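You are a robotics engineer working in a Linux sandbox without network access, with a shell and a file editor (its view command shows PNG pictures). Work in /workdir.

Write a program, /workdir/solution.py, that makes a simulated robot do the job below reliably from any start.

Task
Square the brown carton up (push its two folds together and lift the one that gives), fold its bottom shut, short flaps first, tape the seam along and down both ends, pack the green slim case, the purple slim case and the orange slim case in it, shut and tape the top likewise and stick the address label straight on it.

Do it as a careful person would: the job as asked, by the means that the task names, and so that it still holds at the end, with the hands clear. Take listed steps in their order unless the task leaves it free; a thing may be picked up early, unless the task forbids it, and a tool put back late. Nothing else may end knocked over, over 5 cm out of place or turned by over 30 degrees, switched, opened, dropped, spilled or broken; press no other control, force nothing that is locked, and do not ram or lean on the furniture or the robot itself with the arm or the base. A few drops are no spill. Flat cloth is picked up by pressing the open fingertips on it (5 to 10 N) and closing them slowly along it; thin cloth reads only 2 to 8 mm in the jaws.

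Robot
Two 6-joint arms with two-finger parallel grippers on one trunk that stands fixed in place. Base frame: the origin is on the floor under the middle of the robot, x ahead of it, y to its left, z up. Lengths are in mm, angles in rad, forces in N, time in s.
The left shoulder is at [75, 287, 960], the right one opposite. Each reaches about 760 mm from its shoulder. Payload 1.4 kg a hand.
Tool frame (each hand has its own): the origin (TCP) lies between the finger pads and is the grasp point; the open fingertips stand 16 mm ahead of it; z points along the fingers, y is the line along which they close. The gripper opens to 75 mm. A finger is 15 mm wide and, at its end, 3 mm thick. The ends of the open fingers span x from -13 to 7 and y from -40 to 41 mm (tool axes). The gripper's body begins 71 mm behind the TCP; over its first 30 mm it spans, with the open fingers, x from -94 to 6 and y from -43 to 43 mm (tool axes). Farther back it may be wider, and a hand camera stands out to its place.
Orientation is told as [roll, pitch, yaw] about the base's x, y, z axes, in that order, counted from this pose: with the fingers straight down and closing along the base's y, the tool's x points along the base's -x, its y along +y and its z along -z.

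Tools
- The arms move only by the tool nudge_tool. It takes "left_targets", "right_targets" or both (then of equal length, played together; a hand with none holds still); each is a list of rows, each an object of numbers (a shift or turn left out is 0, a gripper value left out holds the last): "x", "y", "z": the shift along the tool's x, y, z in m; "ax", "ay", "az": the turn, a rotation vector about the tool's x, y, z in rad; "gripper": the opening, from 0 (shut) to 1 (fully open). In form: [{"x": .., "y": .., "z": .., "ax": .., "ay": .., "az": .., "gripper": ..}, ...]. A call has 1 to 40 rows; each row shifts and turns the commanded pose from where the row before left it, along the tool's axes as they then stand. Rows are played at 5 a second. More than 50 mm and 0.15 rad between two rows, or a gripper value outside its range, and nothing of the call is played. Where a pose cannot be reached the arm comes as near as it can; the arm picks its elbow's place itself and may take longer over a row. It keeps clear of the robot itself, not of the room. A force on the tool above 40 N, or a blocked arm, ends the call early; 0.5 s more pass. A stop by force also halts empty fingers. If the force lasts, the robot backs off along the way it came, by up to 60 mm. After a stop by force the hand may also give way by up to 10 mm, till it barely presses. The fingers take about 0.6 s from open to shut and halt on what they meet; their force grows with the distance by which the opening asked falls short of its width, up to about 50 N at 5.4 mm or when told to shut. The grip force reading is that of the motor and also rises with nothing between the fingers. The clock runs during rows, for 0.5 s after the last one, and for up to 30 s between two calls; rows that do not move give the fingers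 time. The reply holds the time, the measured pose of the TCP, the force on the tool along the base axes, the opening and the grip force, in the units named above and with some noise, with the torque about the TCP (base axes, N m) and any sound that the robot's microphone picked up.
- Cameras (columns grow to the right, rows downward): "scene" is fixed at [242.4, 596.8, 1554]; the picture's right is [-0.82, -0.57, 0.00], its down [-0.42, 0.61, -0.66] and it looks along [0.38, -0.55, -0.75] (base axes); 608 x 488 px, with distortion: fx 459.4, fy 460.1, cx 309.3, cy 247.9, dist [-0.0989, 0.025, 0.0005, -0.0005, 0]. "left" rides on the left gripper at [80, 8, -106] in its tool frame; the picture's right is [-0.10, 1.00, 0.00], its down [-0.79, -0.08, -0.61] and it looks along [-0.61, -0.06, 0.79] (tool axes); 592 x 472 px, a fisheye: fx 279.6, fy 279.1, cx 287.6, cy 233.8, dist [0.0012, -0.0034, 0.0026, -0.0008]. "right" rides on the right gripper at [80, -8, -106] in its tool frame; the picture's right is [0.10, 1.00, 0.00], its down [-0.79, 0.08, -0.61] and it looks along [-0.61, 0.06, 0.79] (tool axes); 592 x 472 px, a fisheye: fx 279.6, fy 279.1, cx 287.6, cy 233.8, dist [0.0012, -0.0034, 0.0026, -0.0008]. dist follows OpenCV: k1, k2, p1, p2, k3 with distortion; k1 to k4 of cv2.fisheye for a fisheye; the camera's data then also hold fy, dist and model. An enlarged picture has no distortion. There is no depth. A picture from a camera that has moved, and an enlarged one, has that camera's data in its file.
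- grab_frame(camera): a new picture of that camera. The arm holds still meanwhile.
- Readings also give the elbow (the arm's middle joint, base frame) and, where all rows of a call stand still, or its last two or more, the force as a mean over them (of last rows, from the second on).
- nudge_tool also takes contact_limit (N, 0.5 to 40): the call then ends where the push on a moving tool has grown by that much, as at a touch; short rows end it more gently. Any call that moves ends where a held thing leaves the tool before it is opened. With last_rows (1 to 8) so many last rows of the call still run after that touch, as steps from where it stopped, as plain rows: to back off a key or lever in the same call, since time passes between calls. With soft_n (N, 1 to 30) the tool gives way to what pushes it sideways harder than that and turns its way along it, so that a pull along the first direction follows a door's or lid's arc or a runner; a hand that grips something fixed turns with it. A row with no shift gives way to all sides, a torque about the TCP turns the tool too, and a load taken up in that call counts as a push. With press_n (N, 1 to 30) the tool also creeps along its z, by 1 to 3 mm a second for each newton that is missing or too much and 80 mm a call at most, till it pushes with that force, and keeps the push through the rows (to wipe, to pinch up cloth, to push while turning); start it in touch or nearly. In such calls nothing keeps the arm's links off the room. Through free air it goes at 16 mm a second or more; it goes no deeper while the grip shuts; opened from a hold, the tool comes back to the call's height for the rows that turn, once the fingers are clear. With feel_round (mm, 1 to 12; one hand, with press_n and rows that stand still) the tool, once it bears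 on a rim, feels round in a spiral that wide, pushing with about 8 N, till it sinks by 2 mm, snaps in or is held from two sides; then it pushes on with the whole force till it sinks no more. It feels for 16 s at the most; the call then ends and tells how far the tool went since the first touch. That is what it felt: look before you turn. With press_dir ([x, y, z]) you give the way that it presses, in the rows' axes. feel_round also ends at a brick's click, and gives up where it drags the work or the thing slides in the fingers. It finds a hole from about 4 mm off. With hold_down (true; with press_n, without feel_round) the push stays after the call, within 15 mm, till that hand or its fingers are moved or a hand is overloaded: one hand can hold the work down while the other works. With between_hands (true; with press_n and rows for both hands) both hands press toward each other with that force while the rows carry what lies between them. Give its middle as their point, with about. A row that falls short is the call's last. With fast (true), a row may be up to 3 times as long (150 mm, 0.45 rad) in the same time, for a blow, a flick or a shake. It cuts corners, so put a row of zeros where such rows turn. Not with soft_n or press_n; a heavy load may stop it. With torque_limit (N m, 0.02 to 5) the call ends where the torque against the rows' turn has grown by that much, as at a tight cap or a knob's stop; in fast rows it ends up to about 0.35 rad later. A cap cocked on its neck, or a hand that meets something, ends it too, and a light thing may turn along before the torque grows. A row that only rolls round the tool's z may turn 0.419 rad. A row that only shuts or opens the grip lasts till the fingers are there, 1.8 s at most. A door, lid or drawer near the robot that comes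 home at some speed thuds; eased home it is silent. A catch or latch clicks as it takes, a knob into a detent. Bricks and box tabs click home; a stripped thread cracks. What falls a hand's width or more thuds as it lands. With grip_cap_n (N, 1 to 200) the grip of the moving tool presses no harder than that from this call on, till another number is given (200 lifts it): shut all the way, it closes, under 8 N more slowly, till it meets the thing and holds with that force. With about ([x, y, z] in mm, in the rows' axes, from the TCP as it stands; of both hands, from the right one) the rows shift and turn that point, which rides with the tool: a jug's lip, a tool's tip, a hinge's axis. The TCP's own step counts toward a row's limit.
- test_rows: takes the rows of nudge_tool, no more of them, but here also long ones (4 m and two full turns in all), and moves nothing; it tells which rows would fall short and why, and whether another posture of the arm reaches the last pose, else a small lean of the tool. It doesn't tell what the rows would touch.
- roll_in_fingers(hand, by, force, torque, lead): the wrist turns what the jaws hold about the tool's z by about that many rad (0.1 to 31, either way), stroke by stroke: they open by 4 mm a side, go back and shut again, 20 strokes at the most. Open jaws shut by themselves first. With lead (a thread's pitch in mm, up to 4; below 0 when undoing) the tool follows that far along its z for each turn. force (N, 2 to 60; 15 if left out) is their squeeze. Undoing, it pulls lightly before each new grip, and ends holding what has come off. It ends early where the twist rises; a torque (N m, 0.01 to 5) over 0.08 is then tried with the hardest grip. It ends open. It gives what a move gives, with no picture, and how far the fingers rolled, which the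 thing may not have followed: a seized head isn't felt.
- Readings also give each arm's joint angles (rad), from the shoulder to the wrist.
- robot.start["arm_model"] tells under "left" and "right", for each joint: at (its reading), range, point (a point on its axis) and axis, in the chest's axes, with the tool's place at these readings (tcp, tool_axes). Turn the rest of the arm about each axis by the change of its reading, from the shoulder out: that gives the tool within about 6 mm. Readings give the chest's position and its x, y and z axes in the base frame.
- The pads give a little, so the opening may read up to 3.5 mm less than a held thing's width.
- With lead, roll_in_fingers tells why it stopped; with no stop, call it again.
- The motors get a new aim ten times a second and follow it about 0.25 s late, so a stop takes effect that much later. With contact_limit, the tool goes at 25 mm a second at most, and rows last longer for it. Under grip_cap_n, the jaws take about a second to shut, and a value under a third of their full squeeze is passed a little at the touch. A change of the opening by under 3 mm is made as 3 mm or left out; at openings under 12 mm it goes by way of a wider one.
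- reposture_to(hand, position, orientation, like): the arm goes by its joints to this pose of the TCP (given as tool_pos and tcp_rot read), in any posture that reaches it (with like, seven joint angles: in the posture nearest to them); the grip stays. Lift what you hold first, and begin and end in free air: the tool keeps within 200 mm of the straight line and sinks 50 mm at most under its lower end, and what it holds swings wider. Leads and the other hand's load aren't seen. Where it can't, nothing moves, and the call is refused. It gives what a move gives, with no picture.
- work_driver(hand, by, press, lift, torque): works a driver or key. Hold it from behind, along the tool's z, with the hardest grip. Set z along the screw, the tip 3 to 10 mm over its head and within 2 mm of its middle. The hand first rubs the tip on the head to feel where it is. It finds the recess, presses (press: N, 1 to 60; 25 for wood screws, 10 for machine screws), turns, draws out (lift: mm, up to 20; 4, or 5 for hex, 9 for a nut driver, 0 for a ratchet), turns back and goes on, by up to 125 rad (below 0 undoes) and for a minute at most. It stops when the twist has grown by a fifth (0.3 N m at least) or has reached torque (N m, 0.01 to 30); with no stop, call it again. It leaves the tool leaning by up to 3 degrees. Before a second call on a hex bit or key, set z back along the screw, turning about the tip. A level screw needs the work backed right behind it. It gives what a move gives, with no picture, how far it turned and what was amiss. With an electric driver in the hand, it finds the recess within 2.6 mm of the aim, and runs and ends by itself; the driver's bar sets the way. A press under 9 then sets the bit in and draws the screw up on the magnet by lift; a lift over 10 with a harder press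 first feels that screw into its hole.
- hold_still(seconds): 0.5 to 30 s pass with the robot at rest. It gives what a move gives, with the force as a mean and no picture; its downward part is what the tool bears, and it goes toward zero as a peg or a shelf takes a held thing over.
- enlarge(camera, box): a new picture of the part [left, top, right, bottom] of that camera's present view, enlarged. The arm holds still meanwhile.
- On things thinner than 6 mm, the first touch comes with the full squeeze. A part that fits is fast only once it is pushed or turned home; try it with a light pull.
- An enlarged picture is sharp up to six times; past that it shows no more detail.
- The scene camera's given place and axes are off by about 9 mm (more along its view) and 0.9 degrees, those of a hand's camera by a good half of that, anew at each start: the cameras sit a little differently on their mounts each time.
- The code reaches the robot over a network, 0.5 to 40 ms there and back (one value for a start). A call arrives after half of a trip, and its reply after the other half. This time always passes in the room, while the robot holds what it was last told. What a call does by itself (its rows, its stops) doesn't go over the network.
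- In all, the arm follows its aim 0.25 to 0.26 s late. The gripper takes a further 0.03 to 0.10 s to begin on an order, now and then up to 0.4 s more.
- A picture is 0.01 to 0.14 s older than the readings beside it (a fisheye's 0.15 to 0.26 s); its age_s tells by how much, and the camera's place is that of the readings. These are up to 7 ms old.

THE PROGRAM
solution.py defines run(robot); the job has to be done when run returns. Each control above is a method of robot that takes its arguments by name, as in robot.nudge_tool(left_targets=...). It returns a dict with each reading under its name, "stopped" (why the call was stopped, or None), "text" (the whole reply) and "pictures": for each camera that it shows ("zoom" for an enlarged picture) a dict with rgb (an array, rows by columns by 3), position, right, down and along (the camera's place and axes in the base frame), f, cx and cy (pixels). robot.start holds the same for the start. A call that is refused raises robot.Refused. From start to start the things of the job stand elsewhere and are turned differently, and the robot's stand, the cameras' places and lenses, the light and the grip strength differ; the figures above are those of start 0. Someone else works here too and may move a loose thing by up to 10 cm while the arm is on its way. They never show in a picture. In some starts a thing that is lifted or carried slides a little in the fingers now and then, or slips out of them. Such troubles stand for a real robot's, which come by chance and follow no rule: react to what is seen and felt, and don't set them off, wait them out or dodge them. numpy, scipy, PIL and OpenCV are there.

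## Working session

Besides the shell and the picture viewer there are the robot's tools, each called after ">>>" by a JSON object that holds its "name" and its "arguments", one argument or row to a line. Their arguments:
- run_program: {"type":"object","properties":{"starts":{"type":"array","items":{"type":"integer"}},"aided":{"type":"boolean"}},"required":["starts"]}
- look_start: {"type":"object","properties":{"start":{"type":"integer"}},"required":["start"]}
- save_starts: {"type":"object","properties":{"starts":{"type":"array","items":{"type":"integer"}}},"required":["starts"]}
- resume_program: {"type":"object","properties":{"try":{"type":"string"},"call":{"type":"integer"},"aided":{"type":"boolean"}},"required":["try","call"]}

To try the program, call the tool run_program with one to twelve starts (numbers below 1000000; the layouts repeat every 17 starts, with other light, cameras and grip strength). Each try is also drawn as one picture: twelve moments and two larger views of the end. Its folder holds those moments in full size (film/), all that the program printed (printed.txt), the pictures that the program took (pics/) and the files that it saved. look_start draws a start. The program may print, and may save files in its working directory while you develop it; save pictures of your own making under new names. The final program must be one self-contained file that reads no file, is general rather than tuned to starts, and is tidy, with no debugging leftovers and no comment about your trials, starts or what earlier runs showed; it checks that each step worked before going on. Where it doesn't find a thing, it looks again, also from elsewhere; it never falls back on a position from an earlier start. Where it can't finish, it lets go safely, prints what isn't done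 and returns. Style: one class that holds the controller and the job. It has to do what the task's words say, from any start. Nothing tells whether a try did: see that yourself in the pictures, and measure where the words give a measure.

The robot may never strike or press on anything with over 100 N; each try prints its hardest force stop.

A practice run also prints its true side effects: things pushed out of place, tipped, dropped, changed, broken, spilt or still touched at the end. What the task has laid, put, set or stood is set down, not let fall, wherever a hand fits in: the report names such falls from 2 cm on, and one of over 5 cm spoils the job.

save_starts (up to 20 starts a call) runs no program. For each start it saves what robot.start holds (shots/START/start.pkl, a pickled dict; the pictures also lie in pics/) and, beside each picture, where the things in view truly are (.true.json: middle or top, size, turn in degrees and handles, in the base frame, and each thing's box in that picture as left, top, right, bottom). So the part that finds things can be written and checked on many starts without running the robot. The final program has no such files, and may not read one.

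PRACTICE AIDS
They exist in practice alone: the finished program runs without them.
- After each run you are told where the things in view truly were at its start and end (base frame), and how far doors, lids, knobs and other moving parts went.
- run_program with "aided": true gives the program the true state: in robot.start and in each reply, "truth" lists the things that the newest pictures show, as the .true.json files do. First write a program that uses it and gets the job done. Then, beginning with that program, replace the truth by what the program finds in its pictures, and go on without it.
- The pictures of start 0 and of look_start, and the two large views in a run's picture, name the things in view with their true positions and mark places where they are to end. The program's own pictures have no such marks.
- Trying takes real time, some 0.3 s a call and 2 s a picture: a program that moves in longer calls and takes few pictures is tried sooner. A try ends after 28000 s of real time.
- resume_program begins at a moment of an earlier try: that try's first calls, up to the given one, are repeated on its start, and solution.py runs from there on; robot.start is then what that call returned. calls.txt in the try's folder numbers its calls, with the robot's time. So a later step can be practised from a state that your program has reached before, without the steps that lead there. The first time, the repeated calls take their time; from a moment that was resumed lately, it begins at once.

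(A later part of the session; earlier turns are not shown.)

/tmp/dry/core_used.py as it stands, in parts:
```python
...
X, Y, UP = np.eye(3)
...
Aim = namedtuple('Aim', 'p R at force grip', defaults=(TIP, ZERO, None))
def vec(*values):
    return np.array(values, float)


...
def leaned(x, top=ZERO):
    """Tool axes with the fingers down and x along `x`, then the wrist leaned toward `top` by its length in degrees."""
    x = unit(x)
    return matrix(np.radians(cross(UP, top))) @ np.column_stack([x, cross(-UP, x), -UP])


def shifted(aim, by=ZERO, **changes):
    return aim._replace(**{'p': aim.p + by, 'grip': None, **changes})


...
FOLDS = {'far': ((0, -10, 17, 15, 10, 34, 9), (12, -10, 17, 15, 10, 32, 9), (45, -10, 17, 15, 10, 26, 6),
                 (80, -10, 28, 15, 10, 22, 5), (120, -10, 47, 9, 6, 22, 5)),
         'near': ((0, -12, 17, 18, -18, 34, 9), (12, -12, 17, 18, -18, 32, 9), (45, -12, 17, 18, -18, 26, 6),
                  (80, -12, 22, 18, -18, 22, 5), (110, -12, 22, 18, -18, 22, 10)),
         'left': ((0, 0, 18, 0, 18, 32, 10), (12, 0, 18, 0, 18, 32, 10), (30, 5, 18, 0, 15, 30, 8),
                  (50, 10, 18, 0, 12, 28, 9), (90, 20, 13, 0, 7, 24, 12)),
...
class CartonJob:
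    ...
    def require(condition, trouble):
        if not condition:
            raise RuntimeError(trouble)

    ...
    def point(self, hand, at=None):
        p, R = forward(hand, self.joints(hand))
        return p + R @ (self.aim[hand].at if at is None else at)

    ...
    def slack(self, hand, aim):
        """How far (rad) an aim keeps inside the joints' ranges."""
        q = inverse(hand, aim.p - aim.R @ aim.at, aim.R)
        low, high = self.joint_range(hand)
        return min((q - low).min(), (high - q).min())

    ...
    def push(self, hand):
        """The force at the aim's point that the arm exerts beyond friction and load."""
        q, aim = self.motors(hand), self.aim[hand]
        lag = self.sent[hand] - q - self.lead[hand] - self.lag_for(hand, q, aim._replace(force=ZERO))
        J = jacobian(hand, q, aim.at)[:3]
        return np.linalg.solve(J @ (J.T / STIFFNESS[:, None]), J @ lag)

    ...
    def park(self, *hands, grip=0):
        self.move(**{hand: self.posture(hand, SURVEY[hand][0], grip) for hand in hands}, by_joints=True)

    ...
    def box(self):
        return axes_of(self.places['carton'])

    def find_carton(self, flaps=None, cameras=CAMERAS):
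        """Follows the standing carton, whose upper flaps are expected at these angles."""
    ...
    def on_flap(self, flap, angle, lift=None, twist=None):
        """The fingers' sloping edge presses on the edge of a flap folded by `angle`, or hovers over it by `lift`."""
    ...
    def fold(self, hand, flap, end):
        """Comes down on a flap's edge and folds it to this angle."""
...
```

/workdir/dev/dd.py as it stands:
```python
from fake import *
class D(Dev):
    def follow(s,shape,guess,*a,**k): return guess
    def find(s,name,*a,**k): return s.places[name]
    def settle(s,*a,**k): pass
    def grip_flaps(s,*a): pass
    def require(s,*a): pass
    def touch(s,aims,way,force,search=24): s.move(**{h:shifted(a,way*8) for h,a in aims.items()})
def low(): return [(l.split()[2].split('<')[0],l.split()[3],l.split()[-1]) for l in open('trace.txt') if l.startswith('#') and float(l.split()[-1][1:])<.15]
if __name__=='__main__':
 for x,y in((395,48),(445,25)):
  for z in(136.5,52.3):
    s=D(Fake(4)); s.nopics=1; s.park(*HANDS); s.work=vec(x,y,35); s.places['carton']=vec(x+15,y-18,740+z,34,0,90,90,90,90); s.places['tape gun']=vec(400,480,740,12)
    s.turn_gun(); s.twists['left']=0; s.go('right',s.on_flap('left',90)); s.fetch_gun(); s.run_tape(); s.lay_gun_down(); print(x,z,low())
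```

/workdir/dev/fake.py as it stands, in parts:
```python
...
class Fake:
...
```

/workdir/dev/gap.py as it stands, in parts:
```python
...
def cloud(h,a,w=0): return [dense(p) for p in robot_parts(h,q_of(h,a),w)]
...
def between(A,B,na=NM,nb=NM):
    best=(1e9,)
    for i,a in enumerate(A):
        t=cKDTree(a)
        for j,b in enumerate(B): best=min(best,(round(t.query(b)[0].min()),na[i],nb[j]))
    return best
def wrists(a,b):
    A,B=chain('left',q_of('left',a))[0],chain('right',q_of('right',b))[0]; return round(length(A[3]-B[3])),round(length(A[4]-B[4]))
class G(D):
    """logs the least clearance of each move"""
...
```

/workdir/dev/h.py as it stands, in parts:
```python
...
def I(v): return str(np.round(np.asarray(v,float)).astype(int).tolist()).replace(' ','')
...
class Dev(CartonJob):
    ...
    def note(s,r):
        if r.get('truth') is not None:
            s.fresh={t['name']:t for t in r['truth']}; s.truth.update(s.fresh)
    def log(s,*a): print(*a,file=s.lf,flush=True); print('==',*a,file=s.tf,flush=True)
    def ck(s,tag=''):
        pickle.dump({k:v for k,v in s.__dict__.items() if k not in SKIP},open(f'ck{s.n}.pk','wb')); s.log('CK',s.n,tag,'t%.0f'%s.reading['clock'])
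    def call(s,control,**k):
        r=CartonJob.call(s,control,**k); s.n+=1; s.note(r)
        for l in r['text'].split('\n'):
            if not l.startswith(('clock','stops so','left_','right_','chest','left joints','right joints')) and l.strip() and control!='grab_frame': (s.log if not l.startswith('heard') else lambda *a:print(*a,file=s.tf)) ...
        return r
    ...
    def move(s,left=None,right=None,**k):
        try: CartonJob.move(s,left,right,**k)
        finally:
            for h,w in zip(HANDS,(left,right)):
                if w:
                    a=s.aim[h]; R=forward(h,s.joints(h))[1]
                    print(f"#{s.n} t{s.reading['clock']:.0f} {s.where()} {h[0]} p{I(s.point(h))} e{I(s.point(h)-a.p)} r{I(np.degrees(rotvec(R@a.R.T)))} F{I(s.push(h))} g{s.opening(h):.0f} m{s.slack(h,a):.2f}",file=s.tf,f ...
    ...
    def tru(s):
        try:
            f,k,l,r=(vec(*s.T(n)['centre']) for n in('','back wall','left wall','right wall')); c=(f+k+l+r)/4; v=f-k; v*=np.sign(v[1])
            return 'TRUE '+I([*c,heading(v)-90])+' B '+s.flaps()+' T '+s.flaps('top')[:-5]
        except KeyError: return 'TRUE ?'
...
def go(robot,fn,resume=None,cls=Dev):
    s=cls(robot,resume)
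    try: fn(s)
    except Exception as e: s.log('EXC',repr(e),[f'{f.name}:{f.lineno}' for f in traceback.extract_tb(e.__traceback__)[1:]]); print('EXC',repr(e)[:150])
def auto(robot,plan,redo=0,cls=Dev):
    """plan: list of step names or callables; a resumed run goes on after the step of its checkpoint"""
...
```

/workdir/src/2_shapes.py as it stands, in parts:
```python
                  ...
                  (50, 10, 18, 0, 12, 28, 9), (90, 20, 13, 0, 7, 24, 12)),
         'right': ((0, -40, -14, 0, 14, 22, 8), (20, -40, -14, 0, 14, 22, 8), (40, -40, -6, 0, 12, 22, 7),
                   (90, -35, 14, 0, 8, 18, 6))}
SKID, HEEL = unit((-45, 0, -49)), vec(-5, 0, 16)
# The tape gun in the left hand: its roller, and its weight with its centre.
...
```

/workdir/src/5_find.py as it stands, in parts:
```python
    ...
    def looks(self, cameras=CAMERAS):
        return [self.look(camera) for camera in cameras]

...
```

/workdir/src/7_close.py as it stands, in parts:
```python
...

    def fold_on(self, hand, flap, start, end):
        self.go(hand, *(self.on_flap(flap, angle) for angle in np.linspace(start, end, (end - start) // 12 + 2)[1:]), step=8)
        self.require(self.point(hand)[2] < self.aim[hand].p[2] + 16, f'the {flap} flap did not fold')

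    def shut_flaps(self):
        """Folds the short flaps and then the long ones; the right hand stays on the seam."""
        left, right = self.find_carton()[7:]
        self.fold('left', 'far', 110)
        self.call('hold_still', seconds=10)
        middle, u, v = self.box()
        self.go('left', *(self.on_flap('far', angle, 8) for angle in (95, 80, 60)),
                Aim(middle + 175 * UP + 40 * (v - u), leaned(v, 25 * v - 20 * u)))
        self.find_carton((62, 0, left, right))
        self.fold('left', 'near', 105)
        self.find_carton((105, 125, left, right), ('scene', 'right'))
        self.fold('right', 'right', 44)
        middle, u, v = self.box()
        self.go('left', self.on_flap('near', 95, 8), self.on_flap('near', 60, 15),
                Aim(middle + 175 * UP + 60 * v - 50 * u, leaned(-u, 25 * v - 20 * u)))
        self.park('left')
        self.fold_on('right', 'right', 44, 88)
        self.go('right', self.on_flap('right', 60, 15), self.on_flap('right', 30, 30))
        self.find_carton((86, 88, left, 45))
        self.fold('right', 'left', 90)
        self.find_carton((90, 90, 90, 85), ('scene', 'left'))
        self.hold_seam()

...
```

View /workdir/dev/a.png

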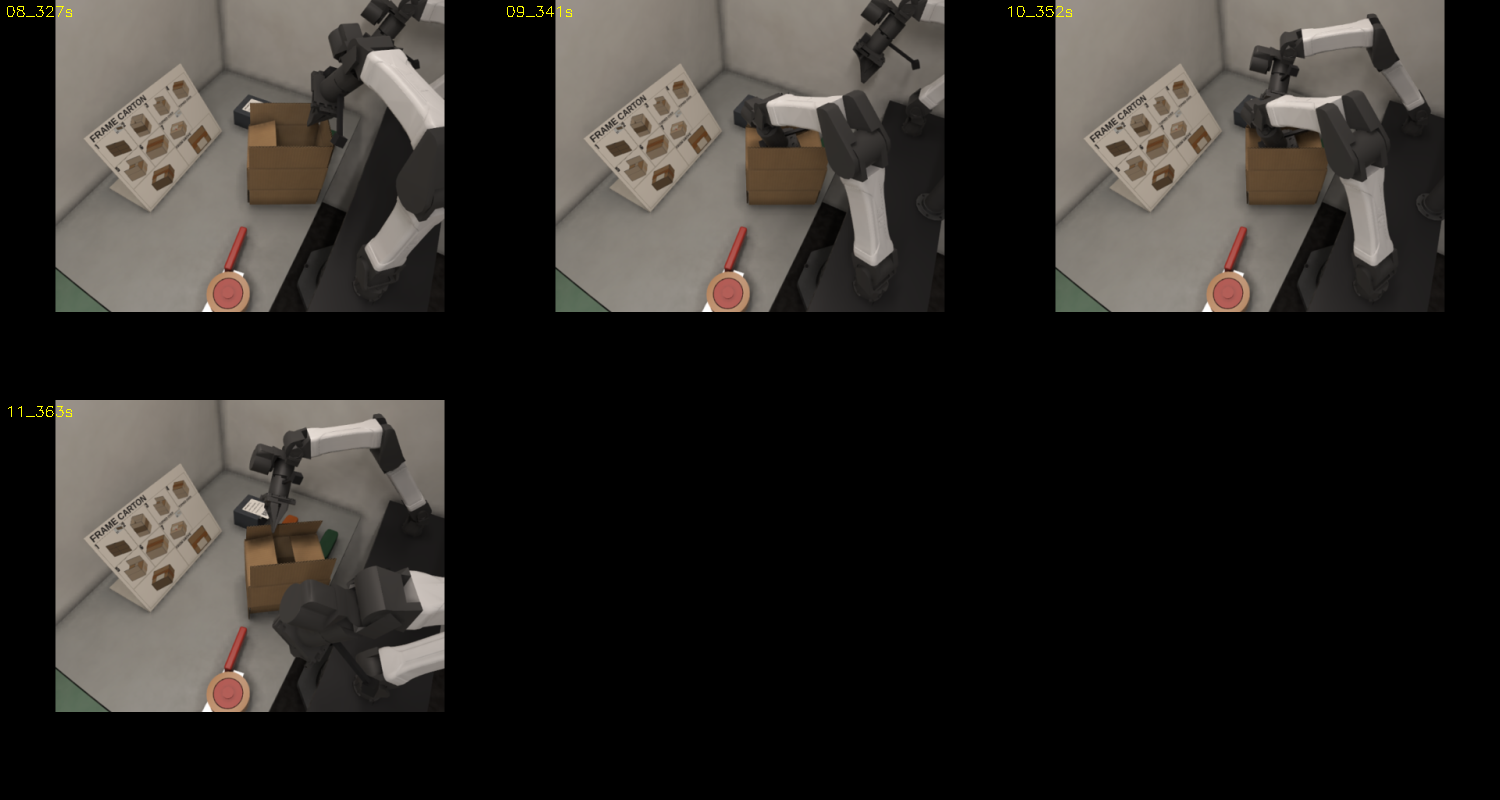

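```bash
cd /workdir && cat > solution.py <<'EOF'
import sys; sys.path.insert(0,'/workdir/dev')
from h import *
def st(s,tag):
    s.note(s.call('grab_frame',camera='scene')); c,u,v=s.box(); B=np.c_[u,v,UP]
    s.log(tag,I((s.point('right')-c-52.5*UP)@B),I((s.point('right')-s.aim['right'].p)@B),I(s.push('right')@B),s.tru())
def shut(self):
        left, right = self.find_carton()[7:]
        self.fold('left', 'far', 110)
        self.call('hold_still', seconds=10)
        middle, u, v = self.box()
        self.go('left', *(self.on_flap('far', angle, 8) for angle in (95, 80, 60)),
                Aim(middle + 175 * UP + 40 * (v - u), leaned(v, 25 * v - 20 * u)))
        self.find_carton((62, 0, left, right))
        self.fold('left', 'near', 105)
        self.find_carton((105, 125, left, right), ('scene', 'right'))
        self.fold('right', 'right', 44); st(self,'44'); self.ck('44')
        middle, u, v = self.box()
        for a in (self.on_flap('near', 95, 8), self.on_flap('near', 60, 15),Aim(middle + 175 * UP + 60 * v - 50 * u, leaned(-u, 25 * v - 20 * u))):
            self.go('left',a); st(self,'leave')
        self.park('left'); st(self,'parked')
        for a in (50,56,63,70,80,88): self.go('right',self.on_flap('right',a),step=8); st(self,a)
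def run(robot): auto(robot,[0]*7+[shut])
EOF
```

```text
(no output)
```

>>> {"name": "resume_program", "arguments": {
  "try": "074_start4",
  "call": 170,
  "aided": true
}}

```text
start 4: the program ran to its end; ended at 368 s after 48 calls; force stops 0; side effects: parcel left bottom is still touched; parcel back bottom is still touched; picture: runs/075_start4/film.png
truly, at the start (base frame, mm): brown carton middle [435.0, 235.0, 742.0], turned -90.0 degrees; green slim case middle [317.0, -175.0, 759.0], turned -90.0 degrees; brown carton inside top [390.0, 235.0, 828.0], turned -90.0 degrees; purple slim case middle [401.0, -175.0, 759.0], turned -90.0 degrees; orange slim case middle [485.0, -175.0, 759.0], turned -90.0 degrees; address label middle [605.0, -180.0, 815.0], turned -90.0 degrees; brown carton right bottom flap middle [345.0, 40.0, 745.0], turned to -0.0 degrees (shut 90.0, open 0.0); brown carton back bottom flap middle [341.0, 65.0, 752.0], turned to 0.0 degrees (shut 90.0, open 0.0); brown carton back wall middle [435.0, 65.0, 752.0], turned to 178.0 degrees (shut 90.0, open 0.0); brown carton front bottom flap middle [341.0, 235.0, 742.0], turned to 0.0 degrees (shut 90.0, open 0.0); brown carton left bottom flap middle [345.0, 260.0, 749.0], turned to 0.0 degrees (shut 90.0, open 0.0); brown carton back top flap middle [529.0, 65.0, 752.0], turned to 0.0 degrees (shut 90.0, open 0.0); brown carton left wall middle [435.0, 260.0, 749.0], turned to 2.0 degrees (shut 90.0, open 0.0); label feeder middle [631.0, -180.0, 777.0], turned -90.0 degrees; brown carton front top flap middle [529.0, 235.0, 742.0], turned to 0.0 degrees (shut 90.0, open 0.0); brown carton left top flap middle [525.0, 260.0, 749.0], turned to 0.0 degrees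 (shut 90.0, open 0.0)
truly, at the end (base frame, mm): brown carton middle [356.0, 121.0, 876.0], turned -147.0 degrees; green slim case middle [317.0, -175.0, 759.0], turned -90.0 degrees; brown carton inside top [404.0, 48.0, 921.0], turned -147.0 degrees; purple slim case middle [401.0, -175.0, 759.0], turned -90.0 degrees; orange slim case middle [485.0, -175.0, 759.0], turned -90.0 degrees; address label middle [605.0, -180.0, 815.0], turned -90.0 degrees; brown carton left bottom flap middle [460.0, 85.0, 921.0], turned to 92.8 degrees (shut 90.0, open 0.0); brown carton back bottom flap middle [426.0, 10.0, 927.0], turned to 90.3 degrees (shut 90.0, open 0.0); brown carton front bottom flap middle [357.0, 120.0, 970.0], turned to 1.0 degrees (shut 90.0, open 0.0); brown carton left wall middle [497.0, 108.0, 876.0], turned to 89.4 degrees (shut 90.0, open 0.0); brown carton right bottom flap middle [345.0, 10.0, 923.0], turned to 90.0 degrees (shut 90.0, open 0.0); brown carton back wall middle [449.0, -26.0, 876.0], turned to 90.6 degrees (shut 90.0, open 0.0); brown carton right wall middle [309.0, -13.0, 876.0], turned to 89.4 degrees (shut 90.0, open 0.0); brown carton left top flap middle [497.0, 108.0, 787.0], turned to 0.0 degrees (shut 90.0, open 0.0); brown carton front top flap middle [356.0, 121.0, 783.0], turned to -0.2 degrees (shut 90.0, open 0.0); brown carton back top flap middle [448.0, -24.0, 783.0], turned to 3.2 degrees (shut 90.0, open 0.0)
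truly, parts that move: brown carton right bottom flap turns from 90 (shut) to 0 (open) degrees: -0 at the start, -0.2 to 123.6 on the way, 90 at the end; brown carton back bottom flap turns from 90 (shut) to 0 (open) degrees: 0 at the start, -0.1 to 90.3 on the way, 90.3 at the end; brown carton back wall turns from 90 (shut) to 0 (open) degrees: 178 at the start, 88.9 to 178 on the way, 90.6 at the end; brown carton front bottom flap turns from 90 (shut) to 0 (open) degrees: 0 at the start, -0.7 to 1.3 on the way, 1 at the end; brown carton left bottom flap turns from 90 (shut) to 0 (open) degrees: 0 at the start, 0 to 117.6 on the way, 92.8 at the end; brown carton back top flap turns from 90 (shut) to 0 (open) degrees: 0 at the start, -1.4 to 8.7 on the way, 3.2 at the end; brown carton left wall turns from 90 (shut) to 0 (open) degrees: 2 at the start, 2 to 91.1 on the way, 89.4 at the end; brown carton front top flap turns from 90 (shut) to 0 (open) degrees: 0 at the start, -0.2 to 3.8 on the way, -0.2 at the end
```

```bash
cd /workdir && dev/L
```

```text
--- 075_start4
resumed ('074_start4', 170) 0.59
44 [41,-11,69] [1,-5,6] [1,2,-8] TRUE [395,55,876,31] B l106 r124 f1 b37 sq91 T l0 r1 f4 b-1
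CK 198 44 t351
leave [42,-12,69] [2,-5,6] [1,2,-8] TRUE [395,55,876,31] B l88 r100 f1 b37 sq91 T l0 r1 f3 b-1
leave [46,-10,78] [6,-4,15] [0,2,-10] TRUE [392,67,876,33] B l84 r85 f1 b26 sq90 T l0 r1 f2 b-0
leave [46,-10,77] [6,-3,15] [0,1,-9] TRUE [392,67,876,33] B l84 r85 f1 b26 sq90 T l0 r1 f2 b-0
parked [46,-9,77] [6,-3,15] [0,1,-9] TRUE [392,67,876,33] B l84 r85 f1 b27 sq90 T l0 r1 f2 b-0
50 [46,-5,77] [6,-5,21] [0,2,-10] TRUE [392,68,876,33] B l84 r85 f1 b29 sq90 T l0 r1 f2 b-0
56 [45,7,68] [6,2,21] [0,0,-10] TRUE [392,67,876,33] B l86 r87 f1 b39 sq90 T l0 r1 f1 b0
63 [45,15,50] [6,6,12] [-1,-1,-8] TRUE [396,62,876,33] B l87 r88 f1 b54 sq90 T l0 r1 f-0 b4
70 [44,20,21] [6,6,-7] [-2,-2,-4] TRUE [400,54,877,33] B l89 r89 f1 b74 sq89 T l0 r1 f-0 b9
80 [43,17,-2] [6,1,-13] [-2,-2,-3] TRUE [403,48,876,32] B l90 r90 f1 b88 sq89 T l0 r1 f-0 b3
88 [42,17,-7] [7,0,-6] [-2,-1,-4] TRUE [403,48,876,32] B l93 r90 f1 b90 sq89 T l0 r1 f-0 b3
CK 218 shut TRUE [403,48,876,32] B l93 r90 f1 b90 sq89 T l0 r1 f-0 b3 t368
```

```bash
cd /workdir && python3 - <<'EOF'
p='src/7_close.py'; t=open(p).read()
old=t[t.index("    def fold_on"):t.index("    def shut_flaps")]
new='''    def fold_on(self, hand, flap, start, end):
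        """Follows the flap's arc stage by stage, and presses harder wherever the flap stays behind."""
        extra = 0.
        for angle in np.linspace(start, end, (end - start) // 12 + 2):
            aim = self.on_flap(flap, angle)
            for _ in range(4):
                self.go(hand, shifted(aim, force=aim.force - extra * UP), step=8)
                behind = self.point(hand)[2] - aim.p[2]
                extra = np.clip(extra + .25 * (behind - 5), 0, 8)
                if behind < 10:
                    break
            self.require(behind < 16, f'the {flap} flap did not fold')

'''
t=t.replace(old,new)
t=t.replace("""        self.go('left', self.on_flap('near', 95, 8), self.on_flap('near', 60, 15),
                Aim(middle + 175 * UP + 60 * v - 50 * u, leaned(-u, 25 * v - 20 * u)))
        self.park('left')
""","""        self.move([self.on_flap('near', 95, 8), self.on_flap('near', 60, 15),
                   Aim(middle + 175 * UP + 60 * v - 50 * u, leaned(-u, 25 * v - 20 * u))],
                  shifted(self.aim['right'], force=-11 * UP))
        self.park('left')
        self.find_carton((85, 85, left, 38), ('scene', 'left'))
""")
open(p,'w').write(t)
p='src/2_shapes.py'; t=open(p).read()
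t=t.replace("(20, -40, -14, 0, 14, 22, 8), (40, -40, -6, 0, 12, 22, 7),","(20, -40, -14, 0, 14, 22, 9), (40, -40, -6, 0, 12, 22, 9),")
open(p,'w').write(t)
EOF
cat > solution.py <<'EOF'
import sys; sys.path.insert(0,'/workdir/dev')
from h import *
def see(s): s.looks()
def run(robot): auto(robot,['calibrate','take_stock','drag_flat','square','stand_up','carry','turn_gun','shut_flaps','fetch_gun',inhand,'run_tape',inhand,'lay_gun_down',see])
EOF
```

```text
(no output)
```

>>> {"name": "resume_program", "arguments": {
  "try": "074_start4",
  "call": 170,
  "aided": true
}}

```text
start 4: the program ran to its end; ended at 384 s after 61 calls; force stops 0; side effects: parcel left bottom is still touched; parcel back bottom is still touched; picture: runs/076_start4/film.png
truly, at the start (base frame, mm): brown carton middle [435.0, 235.0, 742.0], turned -90.0 degrees; green slim case middle [317.0, -175.0, 759.0], turned -90.0 degrees; brown carton inside top [390.0, 235.0, 828.0], turned -90.0 degrees; purple slim case middle [401.0, -175.0, 759.0], turned -90.0 degrees; orange slim case middle [485.0, -175.0, 759.0], turned -90.0 degrees; address label middle [605.0, -180.0, 815.0], turned -90.0 degrees; brown carton right bottom flap middle [345.0, 40.0, 745.0], turned to -0.0 degrees (shut 90.0, open 0.0); brown carton back bottom flap middle [341.0, 65.0, 752.0], turned to 0.0 degrees (shut 90.0, open 0.0); brown carton back wall middle [435.0, 65.0, 752.0], turned to 178.0 degrees (shut 90.0, open 0.0); brown carton front bottom flap middle [341.0, 235.0, 742.0], turned to 0.0 degrees (shut 90.0, open 0.0); brown carton left bottom flap middle [345.0, 260.0, 749.0], turned to 0.0 degrees (shut 90.0, open 0.0); brown carton back top flap middle [529.0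, 65.0, 752.0], turned to 0.0 degrees (shut 90.0, open 0.0); brown carton left wall middle [435.0, 260.0, 749.0], turned to 2.0 degrees (shut 90.0, open 0.0); label feeder middle [631.0, -180.0, 777.0], turned -90.0 degrees; brown carton front top flap middle [529.0, 235.0, 742.0], turned to 0.0 degrees (shut 90.0, open 0.0); brown carton left top flap middle [525.0, 260.0, 749.0], turned to 0.0 degrees (shut 90.0, open 0.0)
truly, at the end (base frame, mm): brown carton middle [339.0, 135.0, 876.0], turned -145.0 degrees; green slim case middle [317.0, -175.0, 759.0], turned -90.0 degrees; brown carton inside top [389.0, 64.0, 921.0], turned -145.0 degrees; purple slim case middle [401.0, -175.0, 759.0], turned -90.0 degrees; orange slim case middle [485.0, -175.0, 759.0], turned -90.0 degrees; address label middle [605.0, -180.0, 815.0], turned -90.0 degrees; brown carton back bottom flap middle [421.0, 5.0, 965.0], turned to 28.0 degrees (shut 90.0, open 0.0); brown carton left bottom flap middle [442.0, 103.0, 930.0], turned to 80.3 degrees (shut 90.0, open 0.0); brown carton front bottom flap middle [339.0, 135.0, 970.0], turned to -0.3 degrees (shut 90.0, open 0.0); brown carton right bottom flap middle [330.0, 21.0, 924.0], turned to 88.5 degrees (shut 90.0, open 0.0); brown carton back wall middle [433.0, -11.0, 876.0], turned to 92.4 degrees (shut 90.0, open 0.0); brown carton left wall middle [478.0, 126.0, 876.0], turned to 87.6 degrees (shut 90.0, open 0.0); brown carton right wall middle [294.0, -2.0, 876.0], turned to 87.6 degrees (shut 90.0, open 0.0); brown carton left top flap middle [478.0, 126.0, 786.0], turned to 0.0 degrees (shut 90.0, open 0.0); brown carton back top flap middle [432.0, -10.0, 783.0], turned to 1.8 degrees (shut 90.0, open 0.0); brown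 carton front top flap middle [340.0, 133.0, 783.0], turned to 2.6 degrees (shut 90.0, open 0.0)
truly, parts that move: brown carton right bottom flap turns from 90 (shut) to 0 (open) degrees: -0 at the start, -0.4 to 123.2 on the way, 88.5 at the end; brown carton back bottom flap turns from 90 (shut) to 0 (open) degrees: 0 at the start, 0 to 43.7 on the way, 28 at the end; brown carton back wall turns from 90 (shut) to 0 (open) degrees: 178 at the start, 89.5 to 178 on the way, 92.4 at the end; brown carton front bottom flap turns from 90 (shut) to 0 (open) degrees: 0 at the start, -0.3 to 1 on the way, -0.3 at the end; brown carton left bottom flap turns from 90 (shut) to 0 (open) degrees: 0 at the start, -0.1 to 118.9 on the way, 80.3 at the end; brown carton back top flap turns from 90 (shut) to 0 (open) degrees: 0 at the start, -1.2 to 3.8 on the way, 1.8 at the end; brown carton left wall turns from 90 (shut) to 0 (open) degrees: 2 at the start, 2 to 90.5 on the way, 87.6 at the end; brown carton front top flap turns from 90 (shut) to 0 (open) degrees: 0 at the start, 0 to 3.7 on the way, 2.6 at the end
EXC RuntimeError('the right flap did not fold')
```

```bash
cd /workdir && dev/L; dev/T 076_start4 200 400 | cut -c1-150 | grep -v "spot\|take_gun\|slide_gun\|let_gun\|come_to\| roll [lr] "
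```

```text
--- 076_start4
resumed ('074_start4', 170) 0.59
EXC RuntimeError('the right flap did not fold') ['main:90', 'shut_flaps:1093', '_fo:95', 'fold_on:1073', 'require:504']
#200 fold_on l p[304,-20,992] e[-2,0,0] r[0,0,0] F[0,0,-8] g0 m0.38
#201 fold_on l p[320,-10,980] e[-2,1,-5] r[1,0,-1] F[0,1,-6] g0 m0.37
#202 fold_on l p[331,-2,969] e[-4,2,-6] r[1,1,0] F[1,0,-4] g0 m0.37
#203 fold_on l p[341,7,948] e[-4,5,-13] r[3,0,-1] F[1,1,-3] g0 m0.39
#204 fold_on l p[345,11,938] e[-8,3,-7] r[2,2,-1] F[1,0,-4] g0 m0.43
#205 fold_on l p[346,12,929] e[-12,1,-4] r[1,2,-1] F[2,0,-4] g0 m0.47
#206 fold_on l p[348,15,910] e[-12,3,-9] r[2,2,-1] F[2,1,-5] g0 m0.51
#207 fold_on l p[351,19,889] e[-9,7,-16] r[3,1,-1] F[1,1,-5] g0 m0.56
    near 105 tw 0 TRUE [394,50,876,30] B l102 r120 f1 b0 sq90 T l0 r1 f2 b0
follow standing [390,47,874,30,0,105,125,-1,2] q0.97 l0.033 TRUE [394,50,876,30] B l102 r120 f1 b0 sq90 T l0 r1 f2 b0
#211 fold r p[459,11,1059] e[0,1,4] r[0,0,0] F[0,0,-1] g0 m0.01
#212 fold r p[460,12,1017] e[2,2,-7] r[-1,2,0] F[-1,-2,1] g0 m0.17
#216 fold r p[457,9,1017] e[-2,-1,1] r[0,0,0] F[1,1,-8] g0 m0.20
#217 fold_on r p[457,9,1017] e[-2,-1,1] r[0,0,0] F[1,1,-8] g0 m0.20
#218 fold_on r p[451,19,1017] e[1,-5,2] r[-1,0,0] F[1,3,-9] g0 m0.31
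#219 fold_on r p[444,31,1015] e[2,-7,5] r[-1,0,-1] F[1,4,-10] g0 m0.40
#220 fold_on r p[433,49,1005] e[-1,-2,4] r[0,0,0] F[1,1,-10] g0 m0.41
#221 fold_on r p[425,63,990] e[-3,1,1] r[-1,-1,0] F[1,0,-9] g0 m0.40
    right 44 tw -4 TRUE [393,50,876,30] B l107 r123 f1 b44 sq90 T l0 r1 f3 b-0
#223 shut_flaps l p[317,78,1052] e[0,3,3] r[0,0,0] F[0,-1,-2] g0 m0.47
#223 shut_flaps r p[425,67,1011] e[-3,5,21] r[1,-2,0] F[1,1,-14] g0 m0.40
#224 park l p[230,367,1001] e[0,2,4] r[0,0,0] F[1,0,-3] g0 m0.43
follow standing [385,59,874,32,0,85,85,-4,26] q0.95 l0.006 TRUE [388,59,876,32] B l78 r88 f0 b23 sq88 T l0 r1 f0 b4
#227 fold_on r p[421,71,1009] e[-2,-4,20] r[1,1,-1] F[1,4,-12] g0 m0.36
#228 fold_on r p[419,73,1009] e[-3,-2,20] r[1,2,0] F[1,3,-16] g0 m0.36
#229 fold_on r p[417,74,1010] e[-5,-1,21] r[1,2,0] F[1,2,-20] g0 m0.36
#230 fold_on r p[416,76,1010] e[-6,1,20] r[2,2,0] F[1,2,-20] g0 m0.36
    right 88 tw -4 TRUE [386,62,876,33] B l80 r88 f-0 b28 sq88 T l0 r1 f3 b2
== EXC RuntimeError('the right flap did not fold') ['main:90', 'shut_flaps:1093', '_fo:95', 'fold_on:1073', 'require:504']
```

```bash
cd /workdir && cat > /tmp/t1.py <<'EOF'
from gap import *
s=G(Fake(4)); s.nopics=1; s.places['carton']=vec(393,50,876,30,0,90,90,0,0); m,u,v=s.box(); B=np.c_[u,v,UP]
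s.twists=dict(near=0,right=-4)
def flapc(sg,a): return [np.array([m+x*u+sg*v*(86-r*sin(a))+UP*(50.5+r*cos(a)) for x in range(-104,105,4) for r in range(0,87,4)])]
def rep(tag,a,ang=44):
    L=cloud('left',a); r=s.on_flap('right',ang)
    print(tag,I((a.p-m-52.5*UP)@B),between(L,cloud('right',r)),between(L,flapc(-1,ang))[:2],between(L,flapc(1,0))[:2],wrists(a,r),'%.2f'%s.slack('left',a))
a=s.on_flap('near',105)
rep('hold',a); rep('hold38',a,38); rep('hold e',shifted(a,10*v-14*UP))
for x in (95,85,75,60): rep(x,s.on_flap('near',x,10))
print(I(-a.R[:,2]@B*100))
for d in (15,30,45,60,90,120): rep('back',shifted(a,-a.R[:,2]*d))
for d in (15,30,45,60,90,120): rep('up+v',shifted(a,d*(UP+.45*v)))
EOF
dev/py /tmp/t1.py
```

```text
hold [-41,-15,-22] (1, 'motor', 'f') (9, 'rail') (6, 'wrist') (237, 230) 0.53
hold38 [-41,-15,-22] (3, 'rail', 'f') (8, 'rail') (5, 'wrist') (247, 240) 0.53
hold e [-41,-5,-36] (10, 'rail', 'f') (10, 'rail') (6, 'rail') (248, 241) 0.59
95 [-41,-15,1] (2, 'rail', 'f') (6, 'rail') (16, 'rail') (236, 229) 0.46
85 [-42,-15,12] (1, 'f', 'f') (8, 'rail') (16, 'rail') (236, 229) 0.42
75 [-46,-15,23] (1, 'f', 'f') (13, 'rail') (16, 'rail') (237, 229) 0.38
60 [-56,-16,42] (2, 'f', 'f') (11, 'f') (16, 'rail') (238, 231) 0.33
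[36,35,86]
back [-35,-10,-9] (1, 'rail', 'f') (9, 'rail') (10, 'rail') (243, 235) 0.48
back [-30,-5,4] (1, 'rail', 'f') (16, 'rail') (5, 'rail') (248, 242) 0.42
back [-24,0,17] (5, 'f', 'f') (24, 'rail') (2, 'rail') (255, 249) 0.36
back [-19,6,30] (9, 'f', 'f') (34, 'f') (1, 'rail') (262, 256) 0.30
back [-8,16,56] (22, 'f', 'f') (41, 'f') (3, 'rail') (279, 273) 0.18
back [3,26,82] (36, 'f', 'f') (58, 'f') (15, 'f') (298, 293) 0.04
up+v [-41,-9,-7] (3, 'rail', 'f') (11, 'rail') (9, 'rail') (243, 236) 0.49
up+v [-41,-2,8] (3, 'rail', 'f') (21, 'rail') (2, 'rail') (249, 242) 0.43
up+v [-41,5,23] (10, 'f', 'f') (30, 'rail') (1, 'rail') (256, 250) 0.38
up+v [-41,12,38] (16, 'f', 'f') (39, 'f') (1, 'rail') (264, 258) 0.33
up+v [-41,25,68] (39, 'f', 'f') (52, 'f') (8, 'f') (282, 277) 0.21
up+v [-41,39,98] (63, 'rail', 'cam') (76, 'f') (31, 'f') (303, 298) 0.09
```

```bash
cd /workdir && cat > /tmp/t1.py <<'EOF'
from gap import *
import core_used as C
s=G(Fake(4)); s.nopics=1
base=C.FOLDS['right']
for x,y,z in((385,55,876),(435,25,876),(385,55,792),(435,25,792)):
  s.places['carton']=vec(x,y,z,31,0,90,90,0,0); m,u,v=s.box(); B=np.c_[u,v,UP]; print(x,y,z)
  for off in (70,50,30,10,-40):
    C.FOLDS['right']=tuple((r[0],off,*r[2:]) for r in base); o=[]
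    for f,h in(('near','left'),('right','right')):
        sl=lambda tw:min(.15,*(s.slack(h,s.on_flap(f,a,twist=tw)) for a,*_ in FOLDS[f])); s.twists[f]=max((0,-4,4,-8,8,-12,-16),key=sl); o+=[s.twists[f],round(sl(s.twists[f]),2)]
    a=s.on_flap('near',105); r=s.on_flap('right',44); R=cloud('right',r)
    print('  ',off,o,between(cloud('left',a),R),wrists(a,r),between(cloud('left',a),cloud('right',s.on_flap('right',0,40)))[0],[between(cloud('left',shifted(a,d*(UP+.25*v))),R)[0] for d in(20,40,60,80,110)])
EOF
dev/py /tmp/t1.py
```

```text
385 55 876
   70 [0, 0.15, 0, 0.15] (45, 'cam', 'f') (278, 271) 74 [39, 32, 24, 19, 29]
   50 [0, 0.15, 0, 0.15] (29, 'f', 'f') (267, 261) 77 [21, 14, 8, 4, 21]
   30 [0, 0.15, -4, 0.15] (11, 'rail', 'f') (264, 255) 67 [3, 1, 4, 6, 20]
   10 [0, 0.15, -4, 0.15] (0, 'f', 'f') (255, 246) 62 [1, 1, 4, 7, 28]
   -40 [0, 0.15, -4, 0.15] (3, 'motor', 'f') (238, 230) 66 [3, 2, 4, 17, 42]
435 25 876
   70 [0, 0.15, -8, 0.15] (45, 'cam', 'f') (287, 281) 75 [38, 30, 23, 17, 28]
   50 [0, 0.15, -8, 0.15] (28, 'f', 'f') (276, 269) 76 [20, 13, 7, 3, 20]
   30 [0, 0.15, -8, 0.15] (10, 'f', 'f') (265, 258) 67 [2, 0, 2, 5, 20]
   10 [0, 0.15, -12, 0.15] (1, 'rail', 'f') (260, 251) 62 [1, 4, 6, 8, 29]
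   -40 [0, 0.15, -12, 0.15] (1, 'motor', 'f') (239, 230) 66 [2, 3, 8, 18, 36]
385 55 792
   70 [0, 0.15, 0, 0.15] (45, 'cam', 'f') (278, 271) 74 [39, 32, 24, 19, 29]
   50 [0, 0.15, 0, 0.15] (29, 'f', 'f') (267, 261) 76 [21, 14, 8, 3, 20]
   30 [0, 0.15, 0, 0.15] (11, 'f', 'f') (258, 251) 67 [3, 1, 4, 6, 20]
   10 [0, 0.15, 0, 0.15] (2, 'f', 'f') (250, 243) 62 [1, 4, 4, 7, 28]
   -40 [0, 0.15, 0, 0.15] (1, 'rail', 'f') (236, 229) 66 [2, 1, 7, 18, 44]
435 25 792
   70 [0, 0.15, -4, 0.15] (44, 'cam', 'f') (280, 276) 74 [39, 31, 23, 18, 28]
   50 [0, 0.15, -4, 0.15] (29, 'f', 'f') (270, 265) 76 [21, 13, 8, 3, 20]
   30 [0, 0.15, -4, 0.15] (10, 'f', 'f') (260, 255) 67 [4, 1, 5, 5, 20]
   10 [0, 0.15, -4, 0.15] (1, 'f', 'f') (252, 246) 62 [1, 3, 4, 7, 28]
   -40 [0, 0.15, -8, 0.15] (1, 'rail', 'f') (237, 230) 66 [2, 2, 5, 17, 39]
```

```bash
cd /workdir && python3 - <<'EOF'
p='src/7_close.py'; t=open(p).read()
old=t[t.index("        self.move([self.on_flap('near', 95, 8)"):t.index("        self.park('left')\n        self.find_carton((85")]
t=t.replace(old,"""        self.go('left', shifted(self.on_flap('near', 105, 0), 125 * UP + 42 * v), step=12)
""")
open(p,'w').write(t)
p='src/2_shapes.py'; t=open(p).read()
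old=t[t.index("         'right': ((0, -40"):t.index("SKID, HEEL")]
t=t.replace(old,"""         'right': ((0, 60, -14, 0, 14, 22, 8), (20, 60, -14, 0, 14, 22, 9), (40, 60, -6, 0, 12, 22, 9),
                   (90, 40, 14, 0, 8, 18, 6))}
""")
open(p,'w').write(t)
EOF
```

```text
(no output)
```

>>> {"name": "resume_program", "arguments": {
  "try": "074_start4",
  "call": 170,
  "aided": true
}}

```text
start 4: the program ran to its end; ended at 456 s after 114 calls; force stops 0; side effects: parcel front bottom is still touched; parcel gun is still touched; parcel back bottom is still touched; parcel gun does not stay where it was left; picture: runs/077_start4/film.png
truly, at the start (base frame, mm): brown carton middle [435.0, 235.0, 742.0], turned -90.0 degrees; green slim case middle [317.0, -175.0, 759.0], turned -90.0 degrees; brown carton inside top [390.0, 235.0, 828.0], turned -90.0 degrees; purple slim case middle [401.0, -175.0, 759.0], turned -90.0 degrees; orange slim case middle [485.0, -175.0, 759.0], turned -90.0 degrees; address label middle [605.0, -180.0, 815.0], turned -90.0 degrees; brown carton right bottom flap middle [345.0, 40.0, 745.0], turned to -0.0 degrees (shut 90.0, open 0.0); brown carton back bottom flap middle [341.0, 65.0, 752.0], turned to 0.0 degrees (shut 90.0, open 0.0); brown carton back wall middle [435.0, 65.0, 752.0], turned to 178.0 degrees (shut 90.0, open 0.0); brown carton front bottom flap middle [341.0, 235.0, 742.0], turned to 0.0 degrees (shut 90.0, open 0.0); brown carton left bottom flap middle [345.0, 260.0, 749.0], turned to 0.0 degrees (shut 90.0, open 0.0); brown carton back top flap middle [529.0, 65.0, 752.0], turned to 0.0 degrees (shut 90.0, open 0.0); brown carton left wall middle [435.0, 260.0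, 749.0], turned to 2.0 degrees (shut 90.0, open 0.0); label feeder middle [631.0, -180.0, 777.0], turned -90.0 degrees; brown carton front top flap middle [529.0, 235.0, 742.0], turned to 0.0 degrees (shut 90.0, open 0.0); brown carton left top flap middle [525.0, 260.0, 749.0], turned to 0.0 degrees (shut 90.0, open 0.0)
truly, at the end (base frame, mm): brown carton middle [367.0, 109.0, 876.0], turned -149.0 degrees; green slim case middle [317.0, -175.0, 759.0], turned -90.0 degrees; brown carton inside top [412.0, 35.0, 921.0], turned -149.0 degrees; purple slim case middle [401.0, -175.0, 759.0], turned -90.0 degrees; address label middle [605.0, -180.0, 815.0], turned -90.0 degrees; brown carton front bottom flap middle [390.0, 72.0, 927.0], turned to 90.3 degrees (shut 90.0, open 0.0); red tape gun middle [225.0, -65.0, 1051.0], turned 123.0 degrees; brown carton back bottom flap middle [434.0, -3.0, 931.0], turned to 84.2 degrees (shut 90.0, open 0.0); brown carton left bottom flap middle [471.0, 70.0, 923.0], turned to 90.0 degrees (shut 90.0, open 0.0); brown carton right bottom flap middle [354.0, -1.0, 923.0], turned to 90.0 degrees (shut 90.0, open 0.0); brown carton left wall middle [508.0, 93.0, 876.0], turned to 89.6 degrees (shut 90.0, open 0.0); brown carton back wall middle [457.0, -40.0, 876.0], turned to 90.4 degrees (shut 90.0, open 0.0); brown carton right wall middle [317.0, -24.0, 876.0], turned to 89.6 degrees (shut 90.0, open 0.0); brown carton front top flap middle [367.0, 109.0, 783.0], turned to 0.6 degrees (shut 90.0, open 0.0); brown carton left top flap middle [508.0, 93.0, 786.0], turned to 0.0 degrees (shut 90.0, open 0.0); brown carton right top flap middle [317.0, -23.0, 786.0], turned to 1.2 degrees (shut 90.0, open 0.0)
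truly, parts that move: brown carton right bottom flap turns from 90 (shut) to 0 (open) degrees: -0 at the start, -0.5 to 122.2 on the way, 90 at the end; brown carton back bottom flap turns from 90 (shut) to 0 (open) degrees: 0 at the start, 0 to 90.3 on the way, 84.2 at the end; brown carton back wall turns from 90 (shut) to 0 (open) degrees: 178 at the start, 88 to 178 on the way, 90.4 at the end; brown carton front bottom flap turns from 90 (shut) to 0 (open) degrees: 0 at the start, -1.5 to 90.3 on the way, 90.3 at the end; brown carton left bottom flap turns from 90 (shut) to 0 (open) degrees: 0 at the start, -0.3 to 118.9 on the way, 90 at the end; brown carton back top flap turns from 90 (shut) to 0 (open) degrees: 0 at the start, -0.8 to 7.7 on the way, 1 at the end; brown carton left wall turns from 90 (shut) to 0 (open) degrees: 2 at the start, 2 to 92 on the way, 89.6 at the end; brown carton front top flap turns from 90 (shut) to 0 (open) degrees: 0 at the start, -3.9 to 2.9 on the way, 0.6 at the end
EXC RuntimeError('an arm could not reach its place')
```

```bash
cd /workdir && dev/L; dev/T 077_start4 211 400 | cut -c1-150 | grep -v "spot\|take_gun\|slide_gun\|let_gun\|come_to\| roll [lr] "
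```

```text
--- 077_start4
resumed ('074_start4', 170) 0.59
CK 267 shut_flaps TRUE [412,34,876,31] B l90 r90 f90 b84 sq90 T l0 r1 f0 b1 t433
CK 279 fetch_gun TRUE [412,34,876,31] B l90 r90 f90 b84 sq90 T l0 r1 f0 b1 t447
gun centre [40,-15,-7] (45,-16,0) handle ['[-55,2,-8]'] (-46,0,0) w 21.8
CK 281 inhand TRUE [412,34,876,31] B l90 r90 f90 b84 sq90 T l0 r1 f0 b1 t447
 #283>> left hand out of reach, approached as far as the arm can: row 10 (row 10: the arm would meet the other arm; short by 10.0 mm and 0.0 rad)
EXC RuntimeError('an arm could not reach its place') ['main:90', 'run_tape:1203', 'go:657', 'move:31', 'move:644', 'require:504']
#214 fold r p[373,-41,1054] e[1,-1,-2] r[-1,0,0] F[0,0,0] g0 m0.00
#215 fold r p[374,-40,1023] e[3,0,0] r[0,1,0] F[-1,-1,0] g0 m0.12
#216 fold r p[375,-38,1018] e[3,2,2] r[1,1,-1] F[-1,-1,-8] g0 m0.15
#217 fold_on r p[374,-37,1018] e[3,3,2] r[1,1,0] F[-1,-2,-8] g0 m0.15
#218 fold_on r p[369,-27,1018] e[5,-1,3] r[1,0,-1] F[-1,1,-9] g0 m0.25
#219 fold_on r p[361,-13,1016] e[5,-1,6] r[1,0,-1] F[-1,1,-10] g0 m0.35
#220 fold_on r p[350,5,1004] e[2,4,3] r[1,0,0] F[0,-2,-9] g0 m0.42
#221 fold_on r p[341,19,984] e[-2,6,-6] r[-1,0,0] F[0,-3,-7] g0 m0.48
    right 44 tw 0 TRUE [394,48,876,32] B l104 r122 f1 b51 sq91 T l0 r1 f0 b2
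#223 shut_flaps l p[341,51,1029] e[-1,1,-1] r[0,1,0] F[0,0,0] g0 m0.10
#224 park l p[228,365,1001] e[-2,0,4] r[0,0,0] F[2,0,-4] g0 m0.43
follow standing [393,40,874,30,0,85,85,-4,47] q0.94 l0.007 TRUE [399,40,876,31] B l89 r87 f-1 b58 sq91 T l0 r1 f-0 b7
#227 fold_on r p[348,4,972] e[2,-2,-17] r[-4,-1,0] F[0,-2,-5] g0 m0.46
#228 fold_on r p[343,15,958] e[-1,-2,-18] r[-3,0,0] F[0,-2,-4] g0 m0.50
#229 fold_on r p[341,20,942] e[-3,-5,-18] r[-4,1,0] F[1,-1,-4] g0 m0.48
#230 fold_on r p[340,23,924] e[-5,-9,-18] r[-4,2,0] F[1,0,-3] g0 m0.45
#231 fold_on r p[344,30,922] e[-5,-5,-3] r[-2,2,0] F[1,1,-6] g0 m0.42
    right 88 tw 0 TRUE [407,42,876,33] B l90 r93 f-1 b90 sq92 T l0 r1 f2 b0
#233 shut_flaps r p[353,-10,1030] e[0,0,-4] r[-1,1,0] F[0,0,1] g0 m0.27
follow standing [403,40,874,31,0,86,88,-2,48] q0.95 l0.019 TRUE [408,42,876,32] B l89 r85 f-1 b47 sq92 T l0 r1 f1 b1
#237 fold r p[337,146,1047] e[-5,4,7] r[1,0,1] F[1,0,-1] g0 m0.20
#238 fold r p[340,146,1003] e[-2,4,-5] r[-1,1,0] F[0,-2,1] g0 m0.27
#240 fold r p[341,142,1003] e[-1,0,2] r[0,-1,1] F[0,0,-11] g0 m0.27
#241 fold_on r p[342,141,1003] e[0,-1,2] r[0,-1,0] F[0,1,-11] g0 m0.27
#242 fold_on r p[350,129,1001] e[-1,1,2] r[0,-2,0] F[0,0,-10] g0 m0.30
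#243 fold_on r p[354,121,1000] e[-8,7,5] r[0,1,1] F[1,-1,-9] g0 m0.33
#244 fold_on r p[364,106,996] e[-9,4,8] r[1,1,1] F[1,0,-10] g0 m0.31
#245 fold_on r p[380,80,962] e[-3,-11,-16] r[-4,2,0] F[0,1,-8] g0 m0.28
#246 fold_on r p[382,76,958] e[-9,-6,-8] r[-4,2,0] F[1,0,-9] g0 m0.28
#247 fold_on r p[383,76,940] e[-15,0,-12] r[-3,3,1] F[2,-2,-8] g0 m0.29
#248 fold_on r p[385,77,935] e[-19,4,-3] r[-1,3,1] F[3,-2,-10] g0 m0.30
#249 fold_on r p[386,76,928] e[-22,5,1] r[-1,3,2] F[3,-2,-12] g0 m0.30
    left 90 tw 0 TRUE [415,29,876,31] B l90 r90 f90 b81 sq90 T l0 r1 f-4 b1
follow standing [409,32,874,32,0,90,90,90,85] q0.92 l0.006 TRUE [415,29,876,31] B l90 r90 f90 b81 sq90 T l0 r1 f-4 b1
#253 hold_seam l p[287,73,984] e[-3,-1,-3] r[0,1,0] F[1,0,0] g0 m0.79
#254 touch l p[341,24,933] e[-2,0,-2] r[0,1,0] F[1,0,0] g0 m0.85
#255 touch l p[341,23,930] e[-2,-1,0] r[0,1,0] F[1,0,-1] g0 m0.84
#256 touch l p[342,21,927] e[-1,-3,3] r[-1,1,-1] F[1,0,-1] g0 m0.83
#257 touch l p[345,18,928] e[1,-6,8] r[-1,0,-1] F[1,0,-2] g0 m0.82
#258 touch l p[343,19,929] e[0,-5,1] r[-1,1,-1] F[0,0,-10] g0 m0.84
#259 hold_seam r p[402,61,928] e[-9,10,0] r[0,1,1] F[3,-4,-3] g0 m0.27
#260 hold_seam r p[401,61,929] e[-10,10,0] r[0,1,2] F[3,-4,-3] g0 m0.27
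#261 hold_seam r p[401,61,929] e[-10,10,1] r[0,1,1] F[3,-4,-3] g0 m0.27
#262 hold_seam r p[401,61,930] e[-10,10,1] r[0,1,1] F[3,-4,-3] g0 m0.27
#263 hold_seam r p[399,64,928] e[-2,3,-2] r[0,1,0] F[0,-1,-10] g0 m0.31
#264 lift_off l p[267,86,982] e[-1,1,4] r[-1,1,0] F[3,-1,-3] g0 m0.73
#265 park l p[229,366,1002] e[-1,1,5] r[0,0,0] F[2,0,-4] g0 m0.43
follow standing [412,29,874,31,0,90,90,90,85] q0.93 l0.006 TRUE [412,34,876,31] B l90 r90 f90 b84 sq90 T l0 r1 f0 b1
== CK 267 shut_flaps TRUE [412,34,876,31] B l90 r90 f90 b84 sq90 T l0 r1 f0 b1 t433
#279 fetch_gun l p[383,384,892] e[0,-1,0] r[0,1,-1] F[0,0,0] g22 m0.48
== CK 279 fetch_gun TRUE [412,34,876,31] B l90 r90 f90 b84 sq90 T l0 r1 f0 b1 t447
== gun centre [40,-15,-7] (45,-16,0) handle ['[-55,2,-8]'] (-46,0,0) w 21.8
== CK 281 inhand TRUE [412,34,876,31] B l90 r90 f90 b84 sq90 T l0 r1 f0 b1 t447
#282 run_tape l p[202,132,1009] e[-3,-6,13] r[-3,0,-1] F[3,-3,-3] g22 m0.34
==   #283>> left hand out of reach, approached as far as the arm can: row 10 (row 10: the arm would meet the other arm; short by 10.0 mm and 0.0 rad)
#284 run_tape l p[253,-76,1091] e[0,0,0] r[0,0,0] F[0,0,-5] g22 m0.59
== EXC RuntimeError('an arm could not reach its place') ['main:90', 'run_tape:1203', 'go:657', 'move:31', 'move:644', 'require:504']
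```

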